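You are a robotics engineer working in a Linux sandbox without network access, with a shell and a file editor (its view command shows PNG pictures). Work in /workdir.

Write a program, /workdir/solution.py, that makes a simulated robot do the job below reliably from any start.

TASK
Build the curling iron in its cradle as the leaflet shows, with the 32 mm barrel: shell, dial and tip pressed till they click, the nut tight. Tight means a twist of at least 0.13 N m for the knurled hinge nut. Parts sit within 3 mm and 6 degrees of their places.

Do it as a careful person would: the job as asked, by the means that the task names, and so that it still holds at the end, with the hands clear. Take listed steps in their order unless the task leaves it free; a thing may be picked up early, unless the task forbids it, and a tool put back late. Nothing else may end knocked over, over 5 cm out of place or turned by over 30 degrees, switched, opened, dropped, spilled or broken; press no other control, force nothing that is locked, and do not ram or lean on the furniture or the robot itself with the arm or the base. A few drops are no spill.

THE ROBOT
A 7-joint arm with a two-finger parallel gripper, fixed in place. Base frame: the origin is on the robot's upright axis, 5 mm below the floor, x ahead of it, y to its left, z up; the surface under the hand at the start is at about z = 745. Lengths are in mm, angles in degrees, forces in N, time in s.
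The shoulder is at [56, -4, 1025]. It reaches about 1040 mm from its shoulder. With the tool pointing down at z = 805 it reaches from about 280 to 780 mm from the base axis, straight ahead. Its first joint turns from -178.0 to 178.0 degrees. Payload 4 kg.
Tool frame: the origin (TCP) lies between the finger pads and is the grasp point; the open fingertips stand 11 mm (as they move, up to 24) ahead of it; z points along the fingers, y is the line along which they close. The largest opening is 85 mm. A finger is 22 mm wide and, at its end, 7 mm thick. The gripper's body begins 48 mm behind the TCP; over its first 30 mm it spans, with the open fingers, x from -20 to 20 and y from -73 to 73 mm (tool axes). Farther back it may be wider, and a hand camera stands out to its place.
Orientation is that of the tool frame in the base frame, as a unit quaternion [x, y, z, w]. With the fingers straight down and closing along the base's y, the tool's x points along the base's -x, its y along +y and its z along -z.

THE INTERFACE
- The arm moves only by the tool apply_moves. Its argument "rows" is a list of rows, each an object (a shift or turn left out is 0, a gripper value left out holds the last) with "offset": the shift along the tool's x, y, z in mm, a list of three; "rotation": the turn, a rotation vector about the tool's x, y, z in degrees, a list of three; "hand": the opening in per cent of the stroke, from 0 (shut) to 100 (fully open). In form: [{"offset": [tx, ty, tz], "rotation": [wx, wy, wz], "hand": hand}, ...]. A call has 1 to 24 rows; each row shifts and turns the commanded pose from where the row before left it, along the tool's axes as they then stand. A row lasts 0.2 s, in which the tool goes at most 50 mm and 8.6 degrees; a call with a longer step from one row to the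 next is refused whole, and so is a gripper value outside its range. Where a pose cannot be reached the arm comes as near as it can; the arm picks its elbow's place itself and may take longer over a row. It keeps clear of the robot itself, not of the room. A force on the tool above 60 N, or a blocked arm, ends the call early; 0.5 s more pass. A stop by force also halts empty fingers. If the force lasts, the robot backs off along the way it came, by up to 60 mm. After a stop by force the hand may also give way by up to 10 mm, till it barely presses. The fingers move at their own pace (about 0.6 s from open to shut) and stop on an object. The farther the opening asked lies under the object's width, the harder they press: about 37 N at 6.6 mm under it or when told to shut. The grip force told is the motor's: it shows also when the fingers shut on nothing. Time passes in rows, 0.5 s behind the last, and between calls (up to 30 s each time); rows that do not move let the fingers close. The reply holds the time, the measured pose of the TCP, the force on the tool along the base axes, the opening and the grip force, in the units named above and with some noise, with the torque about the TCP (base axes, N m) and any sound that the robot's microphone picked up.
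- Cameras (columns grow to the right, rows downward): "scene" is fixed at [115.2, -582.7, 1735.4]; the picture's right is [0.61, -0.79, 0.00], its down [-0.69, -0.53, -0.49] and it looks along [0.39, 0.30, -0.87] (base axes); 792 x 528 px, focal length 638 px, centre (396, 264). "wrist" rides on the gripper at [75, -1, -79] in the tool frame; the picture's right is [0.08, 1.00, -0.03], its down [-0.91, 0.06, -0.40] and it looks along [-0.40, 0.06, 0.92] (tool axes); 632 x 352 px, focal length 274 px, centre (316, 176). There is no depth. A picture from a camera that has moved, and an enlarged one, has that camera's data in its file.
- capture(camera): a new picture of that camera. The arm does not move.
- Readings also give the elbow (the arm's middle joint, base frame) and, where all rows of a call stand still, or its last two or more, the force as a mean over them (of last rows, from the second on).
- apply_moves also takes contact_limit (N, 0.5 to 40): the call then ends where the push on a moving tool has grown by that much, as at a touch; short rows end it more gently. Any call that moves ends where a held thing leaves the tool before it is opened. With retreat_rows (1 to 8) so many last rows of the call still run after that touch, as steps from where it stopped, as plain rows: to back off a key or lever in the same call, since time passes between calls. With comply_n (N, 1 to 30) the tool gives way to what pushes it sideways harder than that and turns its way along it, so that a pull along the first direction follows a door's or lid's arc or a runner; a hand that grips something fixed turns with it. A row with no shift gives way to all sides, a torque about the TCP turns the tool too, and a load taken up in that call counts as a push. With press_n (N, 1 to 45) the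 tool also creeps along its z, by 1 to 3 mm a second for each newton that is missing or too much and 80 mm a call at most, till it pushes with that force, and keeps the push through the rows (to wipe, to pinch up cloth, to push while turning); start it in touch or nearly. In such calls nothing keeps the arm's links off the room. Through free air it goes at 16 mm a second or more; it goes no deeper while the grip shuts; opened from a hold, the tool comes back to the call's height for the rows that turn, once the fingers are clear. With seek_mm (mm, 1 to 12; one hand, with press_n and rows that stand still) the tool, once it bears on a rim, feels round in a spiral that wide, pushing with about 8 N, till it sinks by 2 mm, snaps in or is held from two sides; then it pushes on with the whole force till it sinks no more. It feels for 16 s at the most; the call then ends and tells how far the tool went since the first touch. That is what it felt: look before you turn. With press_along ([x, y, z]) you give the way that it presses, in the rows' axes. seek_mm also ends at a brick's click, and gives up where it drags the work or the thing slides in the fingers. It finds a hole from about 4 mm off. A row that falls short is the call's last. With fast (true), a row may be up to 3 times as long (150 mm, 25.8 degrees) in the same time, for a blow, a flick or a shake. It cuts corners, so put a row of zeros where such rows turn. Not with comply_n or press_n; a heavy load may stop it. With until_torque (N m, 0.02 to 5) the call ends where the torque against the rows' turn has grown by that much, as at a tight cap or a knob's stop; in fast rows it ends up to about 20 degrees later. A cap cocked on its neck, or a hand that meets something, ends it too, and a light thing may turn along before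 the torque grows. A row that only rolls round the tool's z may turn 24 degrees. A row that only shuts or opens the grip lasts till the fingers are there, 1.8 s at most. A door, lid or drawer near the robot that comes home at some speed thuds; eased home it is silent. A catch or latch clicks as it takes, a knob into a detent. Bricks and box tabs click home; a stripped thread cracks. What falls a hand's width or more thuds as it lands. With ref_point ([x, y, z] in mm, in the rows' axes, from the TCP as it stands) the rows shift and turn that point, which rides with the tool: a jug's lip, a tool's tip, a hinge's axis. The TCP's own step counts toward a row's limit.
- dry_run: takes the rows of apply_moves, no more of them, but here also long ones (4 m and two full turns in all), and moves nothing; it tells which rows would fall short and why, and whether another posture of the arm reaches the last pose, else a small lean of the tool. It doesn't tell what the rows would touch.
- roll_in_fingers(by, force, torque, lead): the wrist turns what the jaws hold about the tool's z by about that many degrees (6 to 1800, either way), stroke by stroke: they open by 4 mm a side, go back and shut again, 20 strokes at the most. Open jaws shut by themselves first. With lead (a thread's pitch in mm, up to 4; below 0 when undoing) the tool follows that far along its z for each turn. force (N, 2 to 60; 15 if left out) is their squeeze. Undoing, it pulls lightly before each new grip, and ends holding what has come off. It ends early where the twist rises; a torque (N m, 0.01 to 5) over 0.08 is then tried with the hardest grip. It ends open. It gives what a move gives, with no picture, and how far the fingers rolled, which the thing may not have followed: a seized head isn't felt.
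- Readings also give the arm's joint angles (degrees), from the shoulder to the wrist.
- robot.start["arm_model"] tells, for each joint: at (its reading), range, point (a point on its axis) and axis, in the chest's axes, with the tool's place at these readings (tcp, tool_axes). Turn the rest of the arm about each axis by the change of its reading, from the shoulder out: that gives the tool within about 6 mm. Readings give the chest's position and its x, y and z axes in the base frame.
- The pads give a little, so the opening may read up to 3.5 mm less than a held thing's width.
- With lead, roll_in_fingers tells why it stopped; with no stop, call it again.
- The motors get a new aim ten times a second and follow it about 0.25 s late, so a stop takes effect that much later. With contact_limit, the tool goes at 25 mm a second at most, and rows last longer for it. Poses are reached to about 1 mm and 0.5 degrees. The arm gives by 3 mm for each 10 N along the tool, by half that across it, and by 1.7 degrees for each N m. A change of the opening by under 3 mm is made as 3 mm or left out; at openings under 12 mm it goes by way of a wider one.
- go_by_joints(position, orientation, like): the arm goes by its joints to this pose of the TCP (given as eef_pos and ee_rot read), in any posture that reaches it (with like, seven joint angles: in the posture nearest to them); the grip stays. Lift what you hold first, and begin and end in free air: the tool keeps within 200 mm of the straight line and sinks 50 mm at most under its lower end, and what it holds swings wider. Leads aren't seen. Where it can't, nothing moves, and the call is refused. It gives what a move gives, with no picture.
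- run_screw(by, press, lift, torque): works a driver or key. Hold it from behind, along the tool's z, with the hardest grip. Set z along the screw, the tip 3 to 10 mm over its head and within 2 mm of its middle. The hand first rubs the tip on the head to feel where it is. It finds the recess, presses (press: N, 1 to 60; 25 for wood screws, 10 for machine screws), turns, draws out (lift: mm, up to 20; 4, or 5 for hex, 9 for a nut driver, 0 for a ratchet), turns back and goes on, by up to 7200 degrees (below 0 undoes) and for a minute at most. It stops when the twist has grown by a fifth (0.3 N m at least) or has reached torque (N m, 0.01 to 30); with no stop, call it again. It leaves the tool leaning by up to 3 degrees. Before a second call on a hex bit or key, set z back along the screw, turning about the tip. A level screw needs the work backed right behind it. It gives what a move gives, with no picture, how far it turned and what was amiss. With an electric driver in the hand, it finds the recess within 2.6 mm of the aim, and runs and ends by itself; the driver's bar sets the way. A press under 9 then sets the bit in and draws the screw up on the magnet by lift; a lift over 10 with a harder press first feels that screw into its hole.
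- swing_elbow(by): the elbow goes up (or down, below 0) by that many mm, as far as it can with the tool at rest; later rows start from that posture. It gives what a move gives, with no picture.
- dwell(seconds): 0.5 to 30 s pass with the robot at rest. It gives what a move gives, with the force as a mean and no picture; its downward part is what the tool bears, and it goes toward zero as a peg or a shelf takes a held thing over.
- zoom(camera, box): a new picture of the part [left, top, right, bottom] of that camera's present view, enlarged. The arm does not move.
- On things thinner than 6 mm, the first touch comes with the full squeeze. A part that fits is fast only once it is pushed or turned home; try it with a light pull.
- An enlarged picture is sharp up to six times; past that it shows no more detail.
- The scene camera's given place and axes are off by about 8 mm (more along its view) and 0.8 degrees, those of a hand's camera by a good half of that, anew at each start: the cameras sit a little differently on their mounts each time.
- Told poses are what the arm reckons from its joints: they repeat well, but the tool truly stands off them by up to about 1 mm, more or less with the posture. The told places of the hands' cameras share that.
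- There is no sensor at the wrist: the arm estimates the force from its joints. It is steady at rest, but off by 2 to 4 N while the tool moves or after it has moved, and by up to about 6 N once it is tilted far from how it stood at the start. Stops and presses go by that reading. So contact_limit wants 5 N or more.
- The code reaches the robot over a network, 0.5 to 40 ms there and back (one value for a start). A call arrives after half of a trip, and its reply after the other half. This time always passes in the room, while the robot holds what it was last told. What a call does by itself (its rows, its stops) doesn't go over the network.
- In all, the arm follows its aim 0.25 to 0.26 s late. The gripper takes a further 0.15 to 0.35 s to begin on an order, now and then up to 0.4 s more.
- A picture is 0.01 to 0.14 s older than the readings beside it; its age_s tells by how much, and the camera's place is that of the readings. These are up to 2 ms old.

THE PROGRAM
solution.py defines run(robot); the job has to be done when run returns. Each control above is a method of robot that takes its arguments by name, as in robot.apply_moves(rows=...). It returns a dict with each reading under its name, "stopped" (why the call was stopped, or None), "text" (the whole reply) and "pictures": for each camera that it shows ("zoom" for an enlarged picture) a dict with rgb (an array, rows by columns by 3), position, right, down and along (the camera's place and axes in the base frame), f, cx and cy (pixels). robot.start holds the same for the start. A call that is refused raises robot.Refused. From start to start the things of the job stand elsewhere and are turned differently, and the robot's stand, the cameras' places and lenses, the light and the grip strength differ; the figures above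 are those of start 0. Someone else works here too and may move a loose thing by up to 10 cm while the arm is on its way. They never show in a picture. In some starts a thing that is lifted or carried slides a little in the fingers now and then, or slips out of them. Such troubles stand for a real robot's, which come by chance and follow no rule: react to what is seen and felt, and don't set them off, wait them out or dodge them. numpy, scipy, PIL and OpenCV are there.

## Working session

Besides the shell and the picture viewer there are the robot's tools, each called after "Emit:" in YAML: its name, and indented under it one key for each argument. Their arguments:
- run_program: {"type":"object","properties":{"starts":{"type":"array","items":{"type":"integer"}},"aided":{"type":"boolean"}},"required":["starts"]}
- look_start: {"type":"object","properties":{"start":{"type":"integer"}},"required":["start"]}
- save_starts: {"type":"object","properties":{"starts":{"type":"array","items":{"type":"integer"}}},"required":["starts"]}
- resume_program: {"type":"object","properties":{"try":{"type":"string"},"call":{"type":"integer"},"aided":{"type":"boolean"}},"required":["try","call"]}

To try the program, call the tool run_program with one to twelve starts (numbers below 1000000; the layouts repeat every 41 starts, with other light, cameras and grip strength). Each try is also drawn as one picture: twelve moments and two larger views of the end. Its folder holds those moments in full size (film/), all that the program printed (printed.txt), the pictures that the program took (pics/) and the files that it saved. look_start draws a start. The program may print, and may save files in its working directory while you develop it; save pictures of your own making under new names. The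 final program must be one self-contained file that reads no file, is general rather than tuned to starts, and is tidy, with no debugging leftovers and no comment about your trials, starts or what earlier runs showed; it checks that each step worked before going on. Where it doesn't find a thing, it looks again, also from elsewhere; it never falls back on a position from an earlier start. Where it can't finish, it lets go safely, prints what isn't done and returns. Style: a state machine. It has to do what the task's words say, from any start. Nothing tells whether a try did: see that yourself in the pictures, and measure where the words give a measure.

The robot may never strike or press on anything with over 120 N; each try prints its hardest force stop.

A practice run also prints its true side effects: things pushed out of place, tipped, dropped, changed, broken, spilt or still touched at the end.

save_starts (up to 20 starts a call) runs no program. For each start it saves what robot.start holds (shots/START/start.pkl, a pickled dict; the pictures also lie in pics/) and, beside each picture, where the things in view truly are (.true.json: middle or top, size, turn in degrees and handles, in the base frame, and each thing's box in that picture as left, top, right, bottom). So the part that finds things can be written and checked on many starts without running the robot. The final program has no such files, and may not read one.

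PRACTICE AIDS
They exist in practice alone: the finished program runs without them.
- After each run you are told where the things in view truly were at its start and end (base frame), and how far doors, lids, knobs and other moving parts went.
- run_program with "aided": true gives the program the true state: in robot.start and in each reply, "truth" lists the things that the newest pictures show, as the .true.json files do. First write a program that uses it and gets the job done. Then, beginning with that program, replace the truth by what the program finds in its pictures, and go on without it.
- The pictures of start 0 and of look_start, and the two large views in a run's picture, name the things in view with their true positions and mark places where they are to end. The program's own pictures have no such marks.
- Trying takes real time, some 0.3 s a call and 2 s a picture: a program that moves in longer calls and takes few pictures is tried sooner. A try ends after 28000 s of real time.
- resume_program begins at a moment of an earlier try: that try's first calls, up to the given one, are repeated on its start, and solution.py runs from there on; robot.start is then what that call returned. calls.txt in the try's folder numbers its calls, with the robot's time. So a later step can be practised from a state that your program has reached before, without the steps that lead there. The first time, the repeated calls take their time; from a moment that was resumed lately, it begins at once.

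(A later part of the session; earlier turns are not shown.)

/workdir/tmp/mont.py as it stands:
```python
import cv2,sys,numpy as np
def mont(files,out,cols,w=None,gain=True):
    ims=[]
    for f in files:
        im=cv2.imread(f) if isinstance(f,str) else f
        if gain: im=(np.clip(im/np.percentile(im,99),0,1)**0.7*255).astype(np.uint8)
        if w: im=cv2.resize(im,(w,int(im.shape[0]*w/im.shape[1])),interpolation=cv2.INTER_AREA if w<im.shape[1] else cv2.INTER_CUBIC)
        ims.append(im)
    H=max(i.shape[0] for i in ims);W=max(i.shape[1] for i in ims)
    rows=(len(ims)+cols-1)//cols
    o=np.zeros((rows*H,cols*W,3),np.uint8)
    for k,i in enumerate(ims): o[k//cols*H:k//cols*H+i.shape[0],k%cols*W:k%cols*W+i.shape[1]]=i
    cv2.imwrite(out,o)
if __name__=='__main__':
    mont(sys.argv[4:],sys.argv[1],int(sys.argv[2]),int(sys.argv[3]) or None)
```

```bash
cd /workdir; cat src/vision.py
```

```text
# ---------------------------------------------------------------- shapes

class Shape:
    """A rigid thing as convex solids with their edges, for matching against pictures."""

    def __init__(self, spacing=2.0):
        self.spacing = spacing
        self.solids, self.cones, self.corners = [], [], []
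        self.points, self.tangents, self.sides = [], [], []
        self.ready = False

    def _edge(self, a, b, n1, n2):
        length = np.linalg.norm(b - a)
        if length > 1.4:
            n = max(1, int(length / self.spacing + .37))
            self.points += list(a + np.outer((np.arange(n) + .5) / n, b - a))
            self.tangents += [(b - a) / length] * n
            self.sides += [(n1, n2)] * n

    def prism(self, outline, lo, hi, axis=2, at=np.eye(4), edges=True):
        """A convex outline, drawn out from lo to hi along one axis."""
        ends = [apply(at, np.insert(np.array(outline, float), axis, h, 1)) for h in (lo, hi)]
        up, middle = at[:3, axis], ends[0].mean(0)
        normals = np.cross(np.roll(ends[0], -1, 0) - ends[0], up)
        normals /= np.linalg.norm(normals, axis=1)[:, None]
        normals *= np.sign((ends[0][0] - middle) @ normals[0])
        planes = [np.r_[n, n @ p] for n, p in zip(normals, ends[0])]
        self.solids.append(np.array(planes + [np.r_[-up, -up @ ends[0][0]], np.r_[up, up @ ends[1][0]]]))
        self.corners += [*ends[0], *ends[1]]
        for i in range(len(normals) if edges else 0):
            self._edge(ends[0][i], ends[1][i], normals[i], normals[i - 1])
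            for end, n in zip(ends, (-up, up)):
                self._edge(end[i - 1], end[i], normals[i - 1], n)
        return self

    def box(self, x0, x1, y0, y1, z0, z1, **more):
        x0, x1, y0, y1 = *sorted((x0, x1)), *sorted((y0, y1))
        return self.prism([(x0, y0), (x1, y0), (x1, y1), (x0, y1)], z0, z1, **more)

    def ring(self, centre, axis, radius):
        """A circle that shows on a surface, such as the rim of a hole."""
        u, v = across(np.array(axis, float))
        n = max(12, int(2 * np.pi * radius / self.spacing + .37))
        for a in np.arange(n) * 2 * np.pi / n:
            self.points.append(np.array(centre) + radius * (np.cos(a) * u + np.sin(a) * v))
            self.tangents.append(np.cos(a) * v - np.sin(a) * u)
            self.sides.append((np.zeros(3), np.zeros(3)))
        return self

    def mark(self, x0, x1, y0, y1, z):
        """A rectangle that shows on a level surface."""
        c = np.array([(x0, y0, z), (x1, y0, z), (x1, y1, z), (x0, y1, z)], float)
        for i in range(4):
            self._edge(c[i - 1], c[i], np.zeros(3), np.zeros(3))
        return self

    def lathe(self, origin, axis, profile, rims=True):
        """A turned solid; the profile lists (distance along the axis, radius)."""
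        origin, axis = np.array(origin, float), np.array(axis, float) / np.linalg.norm(axis)
        u, v = across(axis)
        a = np.arange(12) * np.pi / 6
        radial = np.outer(np.cos(a), u) + np.outer(np.sin(a), v)
        for (h0, r0), (h1, r1) in zip(profile, profile[1:]):
            if h1 > h0:
                normals = radial * (h1 - h0) + axis * (r0 - r1)
                normals /= np.linalg.norm(normals, axis=1)[:, None]
                foot = origin + h0 * axis
                offsets = np.sum(normals * (foot + .965 * r0 * radial), 1)
                caps = [np.r_[-axis, -axis @ foot], np.r_[axis, axis @ foot + h1 - h0]]
                self.solids.append(np.vstack([np.c_[normals, offsets], caps]))
                self.cones.append((origin, axis, h0, r0, h1, r1))
        for h, r in profile:
            self.corners += list(origin + h * axis + r * radial)
            if rims:
                self.ring(origin + h * axis, axis, r)
        return self

    def rod(self, a, b, radius):
        d = np.subtract(b, a)
        return self.lathe(a, d, [(0, radius), (np.linalg.norm(d), radius)], rims=False)

    def _finish(self):
        """Pack the solids, and drop edges that lie in a flat joint of two of them."""
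        self.planes = np.tile([0., 0, 0, 1e6], (len(self.solids), max(map(len, self.solids)), 1))
        for slot, planes in zip(self.planes, self.solids):
            slot[:len(planes)] = planes
        self.corners = np.array(self.corners)
        self.points, self.tangents = np.reshape(self.points, (-1, 3)), np.reshape(self.tangents, (-1, 3))
        n1, n2 = np.reshape(self.sides, (-1, 2, 3)).transpose(1, 0, 2)
        lean = np.sum(n1 * n2, 1)[:, None]
        back1, back2 = n2 - lean * n1, n1 - lean * n2
        beyond = [self._inside(self.points + .2 * d) for d in (back1 - .5 * n1, back2 - .5 * n2, n1 + n2)]
        self.keep = ~((beyond[0] ^ beyond[1]) & ~beyond[2]) & (lean[:, 0] < .9)
        self.ready = True

    def _inside(self, P):
        return (np.einsum('smk,nk->nsm', self.planes[..., :3], P) < self.planes[..., 3]).all(2).any(1)

    def hides(self, P, eye):
        """Which of these points the shape hides from the eye (all in the shape's frame)."""
        if not self.ready:
            self._finish()
        N = self.planes[..., :3].reshape(-1, 3).astype(np.float32)
        room = (self.planes[..., 3].ravel() - .12 - N @ eye).astype(np.float32)
        rate = (P - eye).astype(np.float32) @ N.T
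        rate[rate == 0] = 1e-9
        t = (room / rate).reshape(len(P), *self.planes.shape[:2])
        leaving = (rate > 0).reshape(t.shape)
        return (np.where(leaving, 0, t).max(2) < np.where(leaving, t, 1).min(2)).any(1)

    def edges(self, eye):
        """Points and directions of all sharp edges and of the outlines seen from the eye."""
        if not self.ready:
            self._finish()
        P, D = [self.points[self.keep]], [self.tangents[self.keep]]
        for origin, axis, h0, r0, h1, r1 in self.cones:
            h = (eye - origin) @ axis
            u = eye - origin - h * axis
            c = (r0 + (r1 - r0) * (h - h0) / (h1 - h0)) / max(np.linalg.norm(u), 1e-6)
            if abs(c) < .95:
                u /= np.linalg.norm(u)
                n = max(1, int((h1 - h0) / self.spacing + .37))
                for side in (-1, 1):
                    w = c * u + side * np.sqrt(1 - c * c) * np.cross(axis, u)
                    a, b = origin + h0 * axis + r0 * w, origin + h1 * axis + r1 * w
                    P.append(a + np.outer((np.arange(n) + .5) / n, b - a))
                    D.append(np.tile((b - a) / np.linalg.norm(b - a), (n, 1)))
        return np.vstack(P), np.vstack(D)


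def across(axis):
    u = np.cross(axis, (1, 0, 0) if abs(axis[0]) < .8 else (0, 1, 0))
    u /= np.linalg.norm(u)
    return u, np.cross(axis, u)


# ---------------------------------------------------------------- pictures and matching

def camera_of(picture):
    axes = np.array([picture['right'], picture['down'], picture['along']]).T
    return pose(picture['position'], Rot.from_matrix(axes).as_matrix())


class Shot:
    """A picture with its camera; `hiders` lists (shape, pose) of what may stand in the way."""

    def __init__(self, picture, fix=np.eye(4), hiders=()):
        self.rgb = np.asarray(picture['rgb'])
        self.told = camera_of(picture)
        self.cam = self.told @ fix
        self.f, self.centre = picture['f'], np.array([picture['cx'], picture['cy']]) - .5
        self.size = np.array(self.rgb.shape[1::-1])
        self.hiders = list(hiders)
        self.blurs = {}

    def project(self, P):
        Q = apply(inv(self.cam), P)
        return self.centre + self.f * Q[..., :2] / np.maximum(Q[..., 2:], 1)

    def at_height(self, uv, z):
        """The points at height z that show at these pixels."""
        d = (np.asarray(uv, float) - self.centre) / self.f @ self.cam[:3, :2].T + self.cam[:3, 2]
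        return self.cam[:3, 3] + d * (z - self.cam[2, 3]) / np.minimum(d[..., 2:], -1e-3)

    def shows(self, P, margin=3):
        uv = self.project(P)
        seen = (uv > margin).all(1) & (uv < self.size - 1 - margin).all(1)
        for shape, T in self.hiders:
            seen[seen] = ~shape.hides(apply(inv(T), P[seen]), apply(inv(T), self.cam[:3, 3]))
        return seen

    def sample(self, uv, blur):
        blur = round(blur * 4) / 4
        if blur not in self.blurs:
            self.blurs[blur] = cv2.GaussianBlur(self.rgb.astype(np.float32), (0, 0), blur)
        uv = uv.astype(np.float32)
        return cv2.remap(self.blurs[blur], uv[..., 0], uv[..., 1], cv2.INTER_LINEAR,
                         borderMode=cv2.BORDER_REPLICATE)


class Edges:
    """The visible edge points of a shape in one shot, and the contrast found across each of them.

    Offsets are in mm at the point's distance. `grad` is the offset's change for a shift of the point.
    """

    def __init__(self, shot, shape, T, reach, most=600):
        eye = apply(inv(T), shot.cam[:3, 3])
        P, D = shape.edges(eye)
        index = np.flatnonzero(shot.shows(apply(T, P)))
        index = index[::max(1, len(index) // (2 * most))]
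        index = index[~shape.hides(P[index], eye)]
        ray = P[index] - eye
        index = index[np.linalg.norm(np.cross(ray, D[index]), axis=1) > .2 * np.linalg.norm(ray, axis=1)]
        self.index, self.n = index, len(index)
        self.P, D = apply(T, P[index]), D[index] @ T[:3, :3].T
        self.uv = shot.project(self.P)
        along = shot.project(self.P + .1 * D) - self.uv
        along /= np.linalg.norm(along, axis=1)[:, None]
        self.normal = along[:, ::-1] * (1, -1)
        Q = apply(inv(shot.cam), self.P)
        self.grad = np.c_[self.normal, -np.sum(self.normal * Q[:, :2], 1) / Q[:, 2]] @ shot.cam[:3, :3].T
        self.scale = shot.f / Q[:, 2]
        self.pixel = 1 / np.median(self.scale) if self.n else 1.
        self.step = max(self.pixel / 2, reach / 24)
        self.half = int(np.ceil(reach / self.step)) + 2
        self.contrast = np.zeros((self.n, 2 * self.half + 1), np.float32)
        if self.n:
            s = np.arange(-self.half - 1, self.half + 2) * self.step
            uv = self.uv[:, None] + (self.normal * self.scale[:, None])[:, None] * s[:, None]
            blur = max(.5, .7 * self.step / self.pixel)
            line = np.mean([shot.sample(uv + k * max(1, blur) * along[:, None], blur) for k in (-2.4, -1.2, 0, 1.2, 2.4)], 0)
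            rise = np.linalg.norm(line[:, 2:] - line[:, :-2], axis=2) / np.sqrt(line[:, 1:-1].mean(2) + 15)
            self.contrast = rise / max(2.5 * np.percentile(rise, 30), .12)

    def jacobian(self, frame):
        """Offsets per mm and per degree of the shape's motion along and about the frame's axes."""
        turn = np.cross(self.P - frame[:3, 3], self.grad) * np.pi / 180
        return np.c_[self.grad @ frame[:3, :3], turn @ frame[:3, :3]]

    def peaks(self):
        """The contrast where it stands out from its surroundings, scaled to 0..1."""
        around = cv2.blur(self.contrast, (9, 1), borderType=cv2.BORDER_REPLICATE)
        return np.maximum(self.contrast - around, 0) / (self.contrast + 1.5)

    def nearest(self, expected, width):
        """Offset and weight of the best edge near the expected offset of each point."""
        c = self.contrast
        left, mid, right = c[:, :-2], c[:, 1:-1], c[:, 2:]
        top = (mid >= left) & (mid > right) & (mid > 1)
        fraction = .5 * (left - right) / np.where(top, left - 2 * mid + right, -1e9)
        offset = (np.arange(1 - self.half, self.half) + fraction) * self.step
        worth = top * mid / (mid + 3) * np.exp(-.5 * ((offset - np.reshape(expected, (-1, 1))) / width) ** 2)
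        best = np.arange(self.n), worth.argmax(1)
        return offset[best], worth[best]


def moved(T, frame, d):
    """T shifted and turned by d = (mm, degrees) along and about the frame's axes."""
    return frame @ pose(d[:3], rot(d[3:])) @ inv(frame) @ T


def span(shape):
    if not shape.ready:
        shape._finish()
    return np.linalg.norm(np.ptp(shape.corners, axis=0))


def search(shots, shape, T, ranges, frame=None):
    """The pose, within the six ranges about the frame's axes, at which most edges are met."""
    frame = T if frame is None else frame
    ranges = np.array(ranges, float)
    lever = np.r_[1, 1, 1, [span(shape) / 2 * np.pi / 180] * 3]
    reach = min(np.linalg.norm((ranges * lever)[:3]) + (ranges * lever)[3:].max(), 30)
    sets = [e for e in (Edges(s, shape, T, reach, 400 // len(shots)) for s in shots) if e.n]
    if not sets:
        return T
    step = 1.3 * np.mean([e.step for e in sets])
    while np.prod(2 * np.ceil(ranges * lever / step) + 1) > 30000:
        step *= 1.1
    axes = [np.linspace(-r, r, 2 * int(np.ceil(r * k / step)) + 1) for r, k in zip(ranges, lever)]
    grid = np.stack(np.meshgrid(*axes), -1).reshape(-1, 6).astype(np.float32)
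    total = np.zeros(len(grid))
    for e in sets:
        worth = cv2.GaussianBlur(e.peaks(), (7, 1), .5 * step / e.step)
        worth[:, [0, -1]] = 0
        for row, J in zip(worth, (e.jacobian(frame) / e.step).astype(np.float32)):
            total += row.take((grid @ J + e.half + .5).astype(np.int32), mode='clip')
    return moved(T, frame, grid[total.argmax()].astype(float))


def refine(shots, shape, T, free, frame=None, prior=None, widths=(1.2, .6, .3)):
    """Pull the pose onto the nearest edges. `free` tells how far it may stray from the prior on each axis.

    Gives the pose, the share of edge points that were met, and the pose's spread along the axes.
    """
    frame = T if frame is None else frame
    prior = T if prior is None else prior
    hold = np.diag(1 / np.maximum(free, 1e-4) ** 2)
    share, spread = 0., np.array(free, float)
    for width in widths:
        sets = [e for e in (Edges(s, shape, T, 3 * width + 1) for s in shots) if e.n]
        if sum(e.n for e in sets) < 8:
            return T, 0., spread
        off = inv(frame) @ T @ inv(prior) @ frame
        off = np.r_[off[:3, 3], rotvec(off[:3, :3])]
        d = np.zeros(6)
        for _ in range(5):
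            H, g, met = hold.copy(), -hold @ off, []
            for e in sets:
                J = e.jacobian(frame)
                offset, worth = e.nearest(J @ d, max(width, e.pixel))
                weight = worth / (.3 + e.pixel) ** 2
                H += (J.T * weight) @ J
                g += (J.T * weight) @ offset
                met.append((worth > .2) & (abs(offset - J @ d) < .35 + .5 * e.pixel))
            d = np.linalg.solve(H, g)
        T = moved(T, frame, d)
        share, spread = np.concatenate(met).mean(), np.sqrt(np.diag(np.linalg.inv(H)))
    return T, share, spread
```

```bash
cd /workdir; cat tmp/dev.py; echo ------; cat tmp/m2.py; echo ------; cat tmp/m4.py; echo -----; cat tmp/m6.py; echo ----; cat tmp/m7.py
```

```text
import sys; sys.path.insert(0,'/workdir/tmp')
import os
for f in ('base','vision','models'):
    if os.path.exists(f'/workdir/src/{f}.py'): exec(open(f'/workdir/src/{f}.py').read())
from mont import mont
np.set_printoptions(precision=2,suppress=True,linewidth=170)
def bright(rgb):
    im=np.ascontiguousarray(rgb[...,::-1]); return (np.clip(im/np.percentile(im,99.5),0,1)**0.7*255).astype(np.uint8)
def overlay(shot,items,k=1.5):
    im=cv2.resize(bright(shot.rgb),None,fx=k,fy=k,interpolation=cv2.INTER_CUBIC)
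    for shape,T in items:
        e=Edges(shot,shape,T,1,3000)
        if not e.n: continue
        o,w=e.nearest(0,.4)
        for (u,v),oo,ww in zip(e.uv,o,w):
            good=ww>.2 and abs(oo)<.35+.5*e.pixel
            cv2.circle(im,(int(((u+.5)*k-.5)*16),int(((v+.5)*k-.5)*16)),14,(0,255,0) if good else (0,0,255),-1,cv2.LINE_AA,4)
    return im
def rect(shot,T,xr,yr,z,k=5,axis=2,grid=10):
    """view on plane axis=z of frame T, with tick marks"""
    a=np.arange(xr[0],xr[1],1/k);b=np.arange(yr[1],yr[0],-1/k)
    A,B=np.meshgrid(a,b);P=np.insert(np.stack([A,B],-1),axis,z,-1)
    uv=shot.project(apply(T,P)).astype(np.float32)
    im=cv2.remap(bright(shot.rgb),uv[...,0],uv[...,1],cv2.INTER_CUBIC)
    return ticks(im,xr,yr,k,grid)
def ticks(im,xr,yr,k,grid):
    for x in range(int(np.ceil(xr[0]/grid)*grid),int(xr[1]),grid):
        cv2.putText(im,str(x),(int((x-xr[0])*k)-8,10),0,.35,(255,0,255))
        for y in range(int(np.ceil(yr[0]/grid)*grid),int(yr[1]),grid):
            cv2.drawMarker(im,(int((x-xr[0])*k),int((yr[1]-y)*k)),(255,0,255),0,5)
            cv2.putText(im,str(y),(0,int((yr[1]-y)*k)+4),0,.35,(255,0,255))
    return im
def xyy(T): return np.r_[T[:3,3],Rot.from_matrix(T[:3,:3]).as_euler('ZYX',degrees=True)]
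class PP(dict):
    __getattr__=dict.__getitem__
def mfit(pics,build,par,T,fix,fixed=(),free=(9,9,9,.01,.01,3),cal=False,widths=(2,1.2,.8,.5,.35,.3,.3),hid=None,vs=(.3,.05),verbose=True,Ts=None,psig=2.):
    par=PP(par);names=[k for k in par if k not in fixed];p0=np.array([par[k] for k in names],float)
    keys=[tuple(np.round(p['T'][:3,3]/3)) for p in pics];groups=sorted(set(keys));V={g:np.zeros(6) for g in groups}
    n=len(names);N=n+12+6*len(groups);dT=np.zeros(6)
    for w in widths:
        sh=build(par);sh._finish();alt=[]
        for k in names:
            q=PP(par);q[k]+=1e-4;s=build(q);s._finish();s.keep=sh.keep;alt.append(s)
        rows=[]
        for p,g in zip(pics,keys):
            s=Shot(p,fix,hid(p) if hid else ());gi=groups.index(g)
            Tv=moved(T,T,V[g]);e=Edges(s,sh,Tv,3*w+1,3000)
            if not e.n: continue
            eye=apply(inv(Tv),s.cam[:3,3]);P0=sh.edges(eye)[0][e.index]
            J=np.zeros((e.n,N))
            for i,a in enumerate(alt):
                Q=a.edges(eye)[0]
                if len(Q)==len(sh.edges(eye)[0]): J[:,i]=np.sum(((Q[e.index]-P0)/1e-4)@T[:3,:3].T*e.grad,1)
            J[:,n:n+6]=e.jacobian(T);J[:,n+6:n+12]=-e.jacobian(s.cam);J[:,n+12+6*gi:n+18+6*gi]=e.jacobian(T)
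            rows.append((e,J))
        sig=np.r_[[psig]*n,free,[5,5,5,1,1,1] if cal else [1e-4]*6,([vs[0]]*3+[vs[1]]*3)*len(groups)]
        off=np.r_[np.array([par[k] for k in names])-p0,dT,np.zeros(6),np.concatenate([V[g] for g in groups])]
        d=np.zeros(N)
        for it in range(5):
            H=np.diag(1/np.maximum(sig,1e-4)**2);gg=-H@off;met=[]
            for e,J in rows:
                o,wt=e.nearest(J@d,max(w,.7*e.pixel));met.append((wt>.2)&(abs(o-J@d)<.2+.5*e.pixel));wt=wt/(.3+e.pixel)**2*.3
                H+=(J.T*wt)@J;gg+=(J.T*wt)@o
            d=np.linalg.solve(H,gg)
        for i,k in enumerate(names): par[k]+=d[i]
        T=moved(T,T,d[n:n+6]);dT+=d[n:n+6];fix=fix@pose(d[n+6:n+9],rot(d[n+9:n+12]))
        for i,g in enumerate(groups): V[g]=V[g]+d[n+12+6*i:n+18+6*i]
    sd=np.sqrt(np.diag(np.linalg.inv(H)))
    if verbose:
        print('share %.2f'%np.concatenate(met).mean(),'pose',xyy(T),'fix',fix[:3,3],rotvec(fix[:3,:3]))
        print(', '.join(f"{k}={par[k]:.2f}"+(f"(±{sd[i]:.1f})" if sd[i]>.15 else '') for i,k in enumerate(names)))
        print('view offsets',' '.join(str(V[g][:3].round(1)) for g in groups))
    return par,T,fix,[moved(T,T,V[g]) for g in keys]
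def pad_shape(gap,drop=None):
    s=Shape()
    for k in(-1,1): s.box(-13,13,k*(gap/2-1),k*(gap/2+22),-70,27,edges=False)
    return s
------
exec(open('/workdir/tmp/dev.py').read())
L,tr=pickle.load(open('runs/007_start14/log.pkl','rb'))
def wall(s,x0,x1,y0,y1,z0,z1,cy,cz,axis=0):
    k=np.sign(y1-y0)
    s.prism([(y0,z0),(y1,z0),(y1,z1),(y0+k*cy,z1),(y0,z1-cz)],x0,x1,axis)
def cradle(p):
    s=Shape()
    s.box(p.px0,p.px1,p.py0,p.py1,0,p.pz)
    s.box(p.bx0,p.bx1,-p.by,p.by,p.pz,p.bz)
    for k in(-1,1):
        wall(s,p.c0,p.c1,k*p.cy0,k*p.cy1,p.pz,p.cz,p.ch,p.chz)
        wall(s,p.c2,p.c3,k*p.cy0,k*p.cy1,p.pz,p.cz,p.ch,p.chz)
        s.box(p.s0,p.s1,k*p.sy0,k*p.sy1,p.bz,p.sz)
        wall(s,p.h0,p.h1,p.hy+k*p.hi,p.hy+k*p.ho,p.pz,p.hz,p.ch,p.chz)
    s.box(p.h0,p.h1,p.hy-p.hi,p.hy+p.hi,p.pz,p.hs)
    wall(s,-p.ey,p.ey,p.e0,p.e1,p.pz,p.ez,p.ch,p.chz,1)
    s.box(p.r0,p.r1,-p.ry,p.ry,p.pz,p.rz)
    ym=(p.py0+p.py1)/2
    s.box(p.px0-p.t,p.px0,ym-p.tw,ym+p.tw,0,p.tz);s.box(p.px1,p.px1+p.t,ym-p.tw,ym+p.tw,0,p.tz)
    return s
par=dict(px0=-167,px1=198,py0=-69,py1=37,pz=4,bx0=-30,bx1=171,by=18.5,bz=10,c0=2,c1=26,c2=145,c3=168,cy0=18.6,cy1=23.5,cz=22,ch=2,chz=2,s0=-6,s1=-1,sy0=12,sy1=18,sz=19,h0=117,h1=137,hy=-44,hi=9,ho=13,hz=38,hs=28,ey=18,e0=171,e1=176,ez=21,r0=-123,r1=-103,ry=8,rz=13,t=18,tw=11,tz=3)
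T=flat(496,-97,738,-97.5)@flat(-23,16,0,0)
pics=L[:35]
hid=lambda p:[(pad_shape(85),p['T'])]
def plate(p): return Shape().box(p.px0,p.px1,p.py0,p.py1,0,p.pz)
q,T,fix,Tv=mfit([p for p in pics[::5]],plate,{k:par[k] for k in('px0','px1','py0','py1','pz')},T,np.eye(4),('px0','py1','pz'),cal=True,widths=(6,5,4,3,2,1),hid=hid,psig=5)
par.update(q)
pickle.dump((par,T,fix),open('tmp/c0.pkl','wb'))
mont([overlay(Shot(pics[i],fix),[(cradle(PP(par)),T)]) for i in (11,12,14,23,2,34)],'tmp/a.png',2,gain=False)
------
exec(open('/workdir/tmp/dev.py').read())
L,tr=pickle.load(open('runs/007_start14/log.pkl','rb'))
L=L+pickle.load(open('runs/008_start14/log.pkl','rb'))[0]
tr={t['name']:t for t in tr}
_,C,fix=pickle.load(open('tmp/c2.pkl','rb'))
def multi(idx,T,xr,yr,z,k,axis=2,grid=10):
    a=np.arange(xr[0],xr[1],1/k);b=np.arange(yr[1],yr[0],-1/k)
    A,B=np.meshgrid(a,b);P=apply(T,np.insert(np.stack([A,B],-1),axis,z,-1))
    out=np.zeros(A.shape+(3,),np.uint8)
    for i in idx:
        s=Shot(L[i],fix);uv=s.project(P).astype(np.float32)
        ok=(uv>1).all(-1)&(uv<s.size-2).all(-1)
        out[ok]=cv2.remap(bright(s.rgb),uv[...,0],uv[...,1],cv2.INTER_CUBIC)[ok]
    return ticks(out,xr,yr,k,grid)
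def F(n,dy=0): t=tr[n];return flat(*t['centre'][:2],738.3,t['yaw']+dy)
def cams(idx,T): print([apply(inv(T),Shot(L[i],fix).cam[:3,3]).round() for i in idx])
if __name__=='__main__':
    T=F('lower handle shell');cams((35,40,45),T)
    ims=[multi(range(i,i+5),T,(-110,110),(-30,30),12,7) for i in (35,40,45)]
    T=F('upper handle shell');cams((111,115,119),T)
    ims+=[multi(range(i,i+4),T,(-110,110),(-28,28),17,7) for i in (111,119)]
    cv2.imwrite('tmp/a.png',np.vstack(ims))
-----
exec(open('/workdir/tmp/m4.py').read().split("if __name")[0])
X,Z=(1,0,0),(0,0,1)
def lower(p):
    s=Shape(1.5)
    s.box(-p.L+p.e,p.L-p.e,-p.wi,p.wi,0,p.fz)
    for k in(-1,1):
        s.prism([(k*p.wi,0),(k*(p.w-p.cy),0),(k*p.w,p.cz),(k*p.w,p.h),(k*p.wi,p.h)],-p.L,p.L,0)
        s.box(k*p.L,k*(p.L-p.e),-p.ny,p.ny,0,p.nz if k>0 else p.nz0)
        for j in(-1,1): s.box(j*p.L,j*(p.L-p.e),k*p.ny,k*p.wi,0,p.h)
    s.box(p.r0,p.r1,-p.wi,p.wi,p.fz,p.rz).box(p.r2,p.r3,-p.wi,p.wi,p.fz,p.rz)
    s.box(p.t0,-p.L,-p.ty,p.ty,0,p.tz)
    s.lathe((p.sx,0,0),Z,[(p.tz,p.sr),(p.sz-p.sc,p.sr),(p.sz,p.sr-p.sc)])
    return s
def upper(p):
    s=Shape(1.5)
    s.prism([(-p.w,0),(p.w,0),(p.w,p.h-p.r),(p.w-p.r*.29,p.h-p.r*.29),(p.w-p.r,p.h),(p.r-p.w,p.h),(p.r*.29-p.w,p.h-p.r*.29),(-p.w,p.h-p.r)],-p.L,p.L,0,edges=False)
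    for k in(-1,1):
        s.lathe((0,k*(p.w-p.r),p.h-p.r),X,[(-p.L,p.r),(p.L,p.r)],rims=False)
        s._edge(np.array((k*p.L,p.r-p.w,p.h)),np.array((k*p.L,p.w-p.r,p.h)),np.zeros(3),np.zeros(3))
        for j in(-1,1): s._edge(np.array((k*p.L,j*p.w,0)),np.array((k*p.L,j*p.w,p.h-p.r)),np.zeros(3),np.zeros(3))
        s._edge(np.array((-p.L,k*p.w,0.)),np.array((p.L,k*p.w,0.)),np.zeros(3),np.zeros(3))
    s.ring((p.x1,0,p.h),Z,p.r1).ring((p.x2,0,p.h),Z,p.r2).mark(p.m0,p.m1,-p.my,p.my,p.h+p.mz)
    return s
def barrel(p):
    s=Shape(1.5);o=(0,0,p.az)
    s.box(p.b0,p.b1,-p.by,p.by,p.bz0,p.bz1).ring((0,0,p.bz1),Z,p.hr)
    s.prism([(p.R*np.cos(a),p.az+p.R*np.sin(a)) for a in np.arange(6)*np.pi/3],p.c0,p.b0,0)
    s.lathe(o,X,[(p.t0,p.tr-1),(p.t0+1,p.tr),(p.c0,p.tr)]).lathe(o,X,[(p.s0,p.sr),(p.t0,p.sr)])
    s.box(p.b1,p.p0,-p.ny,p.ny,p.nz0,p.nz1).box(p.p0,p.p1,-p.py,p.py,p.pz0,p.pz1)
    return s
def board(p):
    s=Shape(1.5)
    s.box(-p.L,p.L,-p.w,p.w,0,p.t)
    s.box(p.px-p.pl,p.px+p.pl,-p.pw,p.pw,p.t,p.pz).lathe((p.px,0,0),Z,[(p.pz,p.sr),(p.sz-1,p.sr),(p.sz,p.sr-1)])
    s.box(p.r0,p.r1,-p.rw,p.rw,p.t,p.rz)
    s.box(p.kx-p.kw,p.kx+p.kw,-p.kw,p.kw,p.t,p.kz).lathe((p.kx,0,0),Z,[(p.kz,p.kr),(p.kt,p.kr)])
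    for k in(-1,1):
        for y in(-p.gy,0,p.gy): s.mark(k*p.g0,k*p.g1,y-p.gw,y+p.gw,p.t+.3)
    return s
def swivel(p):
    return Shape(1.5).box(-p.L,p.L,-p.w,p.w,0,p.h).lathe((0,0,p.az),X,[(p.L,p.r0),(p.x0,p.r0),(p.x1,p.r1),(p.x2,p.r1)])
def button(p): return Shape(1).lathe((0,0,0),Z,[(0,p.R),(p.t,p.R),(p.t,p.r),(p.h-1,p.r),(p.h,p.r-1)])
def dial(p): return Shape(1).lathe((0,0,0),Z,[(0,p.R),(p.h,p.R)])
def nut(p): return Shape(1).lathe((0,0,0),Z,[(p.z0,p.R),(p.h-p.c,p.R),(p.h,p.R-p.c)]).ring((0,0,p.h),Z,p.r)
def tip(p): return Shape(1).lathe((0,0,p.R),X,[(-p.L,p.r),(p.x,p.R),(p.L,p.R)]).ring((p.L,0,p.R),X,p.hr)
def clamp(p):
    s=Shape(1.5)
    s.lathe((0,0,0),Z,[(p.z0,p.R),(p.z1,p.R)]).ring((0,0,p.z1),Z,p.r)
    s.lathe((0,p.hy,p.hz),X,[(p.h0,p.hr0),(p.h1,p.hr),(p.h2,p.hr),(p.h3,p.hr1)])
    W=[(p.ax,p.ay,p.az),(p.bx,p.by,p.bz),(p.cx,p.hy,p.hz),(p.h0,p.hy,p.hz)]
    for a,b in zip(W,W[1:]): s.rod(a,b,p.wr)
    s.prism([(p.a0x,p.a0y),(p.a1x,p.a1y),(p.a1x,p.a2y),(p.a0x,p.a3y)],p.z0,p.z1)
    s.box(9,p.nl,-p.nw,p.nw,p.z0,p.z1,at=flat(0,0,0,p.na))
    A=np.radians(np.linspace(p.s0,p.s1,5))
    for a,b in zip(A,A[1:]):
        s.prism([(r*np.cos(t),p.sz+r*np.sin(t)) for r,t in((p.sr,a),(p.sr,b),(p.sr-p.st,b),(p.sr-p.st,a))],p.sx0,p.sx1,0,edges=False)
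        for x in(p.sx0,p.sx1): s._edge(*[np.array((x,p.sr*np.cos(t),p.sz+p.sr*np.sin(t))) for t in(a,b)],np.zeros(3),np.zeros(3))
    for r,t in((p.sr,A[0]),(p.sr,A[-1]),(p.sr-p.st,A[-1]),(p.sr-p.st,A[0])): s._edge(*[np.array((x,r*np.cos(t),p.sz+r*np.sin(t))) for x in(p.sx0,p.sx1)],np.zeros(3),np.zeros(3))
    return s
P={
'lower handle shell':(lower,dict(L=85,e=4,wi=12.3,w=18,cy=2,cz=4,fz=8.3,h=17,ny=8,nz=9.3,nz0=9.3,r0=-57.6,r1=-55.3,r2=55.3,r3=57.6,rz=14.8,t0=-112.7,ty=10.7,tz=4.7,sx=-102.3,sr=3,sz=49,sc=.8),flat(14,0,0,0),('h',)),
'upper handle shell':(upper,dict(L=85,w=18,h=17,r=5,x1=-30,r1=4,x2=30.5,r2=7,m0=62,m1=68,my=9,mz=.2),np.eye(4),('h',)),
'medium barrel':(barrel,dict(az=16.5,b0=-14,b1=13,by=11,bz0=5,bz1=33.3,hr=3.6,R=19,c0=-23,t0=-143,tr=16,s0=-154.4,sr=8,p0=21.8,p1=42.1,ny=5.8,nz0=11,nz1=22.5,py=11.7,pz0=8.3,pz1=24.7),flat(0,0,0,180)@flat(57,0,0,0),('az',)),
'control board':(board,dict(L=54.5,w=12,t=1.6,px=-30,pl=9,pw=8,pz=16,sr=3,sz=36,r0=-9,r1=14,rw=9,rz=19,kx=30,kw=5.7,kz=12,kr=2,kt=19,gy=7,g0=45.5,g1=50.5,gw=1.1),np.eye(4),('t',)),
'cord swivel':(swivel,dict(L=10.5,w=11.7,h=18,az=9,r0=7,x0=24.5,x1=26,r1=8.4,x2=41.5),flat(-15.5,0,0,0),('h',)),
'power button':(button,dict(R=8.5,t=2.5,r=5.6,h=19),np.eye(4),('h',)),
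'heat dial':(dial,dict(R=10.5,h=14),np.eye(4),('h',)),
'knurled hinge nut':(nut,dict(R=11,z0=4,h=14,c=.8,r=3),np.eye(4),('h',)),
'cool tip':(tip,dict(R=15.5,L=13,x=-7,r=11.5,hr=8.3),flat(0,0,0,68),()),
'iron clamp':(clamp,dict(z0=21.2,z1=25.1,R=10,r=3.5,hy=-44,hz=8.5,h0=77.8,h1=85,h2=177,h3=183.3,hr=8.5,hr0=4,hr1=5.9,ax=7,ay=-16.6,az=24,bx=14.2,by=-30.5,bz=22.5,cx=47,wr=2.5,a0x=-8,a0y=-1.5,a1x=-39,a1y=6,a2y=12,a3y=7.5,nl=19,nw=3.5,na=-66,s0=-15,s1=62,sr=18.2,sz=4.7,st=1.5,sx0=-137,sx1=-23),flat(-23,16.5,0,0),('st','ax','a0x')),
}
hid=lambda p:[(pad_shape(85),p['T'])]
import sys
res=pickle.load(open('tmp/parts.pkl','rb')) if os.path.exists('tmp/parts.pkl') else {}
ims=[]
for n,(b,par,off,fx) in P.items():
    if sys.argv[1:] and not any(a in n for a in sys.argv[1:]): continue
    pics=[p for p in L if p['tag']==n and p['f']>500]
    print(n)
    T=F(n)@off
    T=search([Shot(p,fix) for p in pics[:5]],b(PP(par)),T,(3,3,0,0,0,3 if n not in('power button','heat dial','knurled hinge nut') else 0))
    tilt=1 if n in('medium barrel','cord swivel') else .1
    par,T,_,Tv=mfit(pics,b,par,T,fix,fx,free=(3,3,.7,tilt,tilt,3),hid=hid,widths=(1.2,1,.8,.6,.5,.4,.3,.25,.2),vs=(.3,.1))
    res[n]=(dict(par),T)
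    k={'lower handle shell':(-7,-2),'upper handle shell':(-3,-6),'medium barrel':(-12,-9),'control board':(-2,-5),'iron clamp':(-2,-4,-9,-10,-16)}.get(n,(-1,))
    ims+=[overlay(Shot(pics[i],fix),[(b(PP(par)),Tv[i])],1) for i in k]
pickle.dump(res,open('tmp/parts.pkl','wb'))
mont(ims,'tmp/a.png',3,gain=False)
----
exec(open('/workdir/tmp/m4.py').read().split("if __name")[0])
def pads(p):
    s=Shape(1)
    for k in(-1,1): s.prism([(-p.w,p.z0),(p.w,p.z0),(p.w,p.z1-p.cz),(p.w-p.cx,p.z1),(p.cx-p.w,p.z1),(-p.w,p.z1-p.cz)],*sorted((k*p.g,k*(p.g+p.t))),1)
    return s
ims=[]
for i,z in zip(range(134,146,2),(11,17,20.5,23,24,24)):
    pics=L[i:i+2];g=pics[0]['gap']
    print(g)
    par,T,_,Tv=mfit(pics,pads,dict(w=11,z0=z-37.5,z1=z,cz=4,cx=3,g=g/2+.01,t=6.5),pics[0]['T'],fix,('w',),free=(2,2,.01,.01,.01,.01),vs=(.001,.001),widths=(1.5,1.2,1,.8,.5,.3,.2,.2))
    print((inv(pics[0]['T'])@T)[:3,3])
    if i in(134,140): ims+=[overlay(Shot(p,fix),[(pads(par),T)],1.4) for p in pics]
mont(ims,'tmp/b.png',2,gain=False)
```

```bash
cd /workdir; ls start0/pics tmp/leaf*; cat shots/14/pics/*scene.true.json | python3 -c "
import json,sys
d=json.load(sys.stdin)
for t in (d if isinstance(d,list) else d['things']): print(t)
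" | cut -c1-330; cat tmp/e3.py; cat tmp/mont.py
```

```text
tmp/leaf.png
tmp/leaf.py
tmp/leaf_a.png
tmp/leaf_b.png
tmp/leaf_c.png
tmp/leaf_d.png

start0/pics:
000_scene.json
000_scene.png
000_wrist.json
000_wrist.png
{'name': 'lower handle shell', 'centre': [537.0, -378.0, 763.0], 'size': [198.0, 36.0, 49.0], 'yaw': -85.0, 'tilt': 0, 'foot_top_z': [738.0, 787.0], 'box': [382, 149, 414, 195]}
{'name': 'medium barrel', 'centre': [494.0, 256.0, 755.0], 'size': [33.0, 38.0, 197.0], 'yaw': 84.0, 'tilt': 90, 'foot_top_z': [738.0, 772.0], 'box': [251, 315, 326, 402]}
{'name': 'control board', 'centre': [286.0, -389.0, 756.0], 'size': [109.0, 24.0, 36.0], 'yaw': -150.0, 'tilt': 0, 'foot_top_z': [738.0, 774.0], 'box': [469, 183, 514, 198]}
{'name': 'cord swivel', 'centre': [443.0, -406.0, 747.0], 'size': [52.0, 24.0, 18.0], 'yaw': 39.0, 'tilt': 1, 'foot_top_z': [738.0, 756.0], 'box': [424, 168, 446, 179]}
{'name': 'power button', 'centre': [388.0, 424.0, 748.0], 'size': [17.0, 17.0, 19.0], 'yaw': -167.0, 'tilt': 0, 'foot_top_z': [738.0, 757.0], 'box': [291, 457, 303, 472]}
{'name': 'iron clamp', 'centre': [385.0, -132.0, 752.0], 'size': [320.0, 72.0, 27.0], 'yaw': 91.0, 'tilt': 0, 'foot_top_z': [738.0, 765.0], 'box': [379, 202, 455, 290]}
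{'name': 'upper handle shell', 'centre': [301.0, -514.0, 747.0], 'size': [170.0, 36.0, 17.0], 'yaw': -167.0, 'tilt': 0, 'foot_top_z': [738.0, 755.0], 'box': [465, 157, 530, 174]}
{'name': 'heat dial', 'centre': [355.0, -403.0, 745.0], 'size': [22.0, 22.0, 14.0], 'yaw': 147.0, 'tilt': 0, 'foot_top_z': [738.0, 752.0], 'box': [462, 178, 471, 187]}
{'name': 'knurled hinge nut', 'centre': [413.0, 93.0, 745.0], 'size': [22.0, 22.0, 14.0], 'yaw': 130.0, 'tilt': 0, 'foot_top_z': [738.0, 752.0], 'box': [362, 304, 374, 315]}
{'name': 'cool tip', 'centre': [398.0, 364.0, 754.0], 'size': [31.0, 31.0, 26.0], 'yaw': 175.0, 'tilt': 90, 'foot_top_z': [738.0, 769.0], 'box': [298, 413, 321, 438]}
{'name': 'leaflet', 'centre': [785.0, -172.0, 871.0], 'size': [420.0, 193.0, 265.0], 'yaw': -102.0, 'tilt': 0, 'foot_top_z': [738.0, 1004.0], 'box': [160, 58, 356, 257]}
def run(robot):
    a=Arm(robot)
    for i,az in enumerate(range(-100,61,20)):
        T=down((60+520*np.cos(np.radians(az)),520*np.sin(np.radians(az)),1080),az-90)
        a.jump(T) if i==0 else a.line(T)
        a.snap(tag='survey')
    for b in ([0,176,316,352],[316,176,632,352]): a.snap(b,'fingers')
    pickle.dump(a.log,open('log.pkl','wb'))
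import cv2,sys,numpy as np
def mont(files,out,cols,w=None,gain=True):
    ims=[]
    for f in files:
        im=cv2.imread(f) if isinstance(f,str) else f
        if gain: im=(np.clip(im/np.percentile(im,99),0,1)**0.7*255).astype(np.uint8)
        if w: im=cv2.resize(im,(w,int(im.shape[0]*w/im.shape[1])),interpolation=cv2.INTER_AREA if w<im.shape[1] else cv2.INTER_CUBIC)
        ims.append(im)
    H=max(i.shape[0] for i in ims);W=max(i.shape[1] for i in ims)
    rows=(len(ims)+cols-1)//cols
    o=np.zeros((rows*H,cols*W,3),np.uint8)
    for k,i in enumerate(ims): o[k//cols*H:k//cols*H+i.shape[0],k%cols*W:k%cols*W+i.shape[1]]=i
    cv2.imwrite(out,o)
if __name__=='__main__':
    mont(sys.argv[4:],sys.argv[1],int(sys.argv[2]),int(sys.argv[3]) or None)
```

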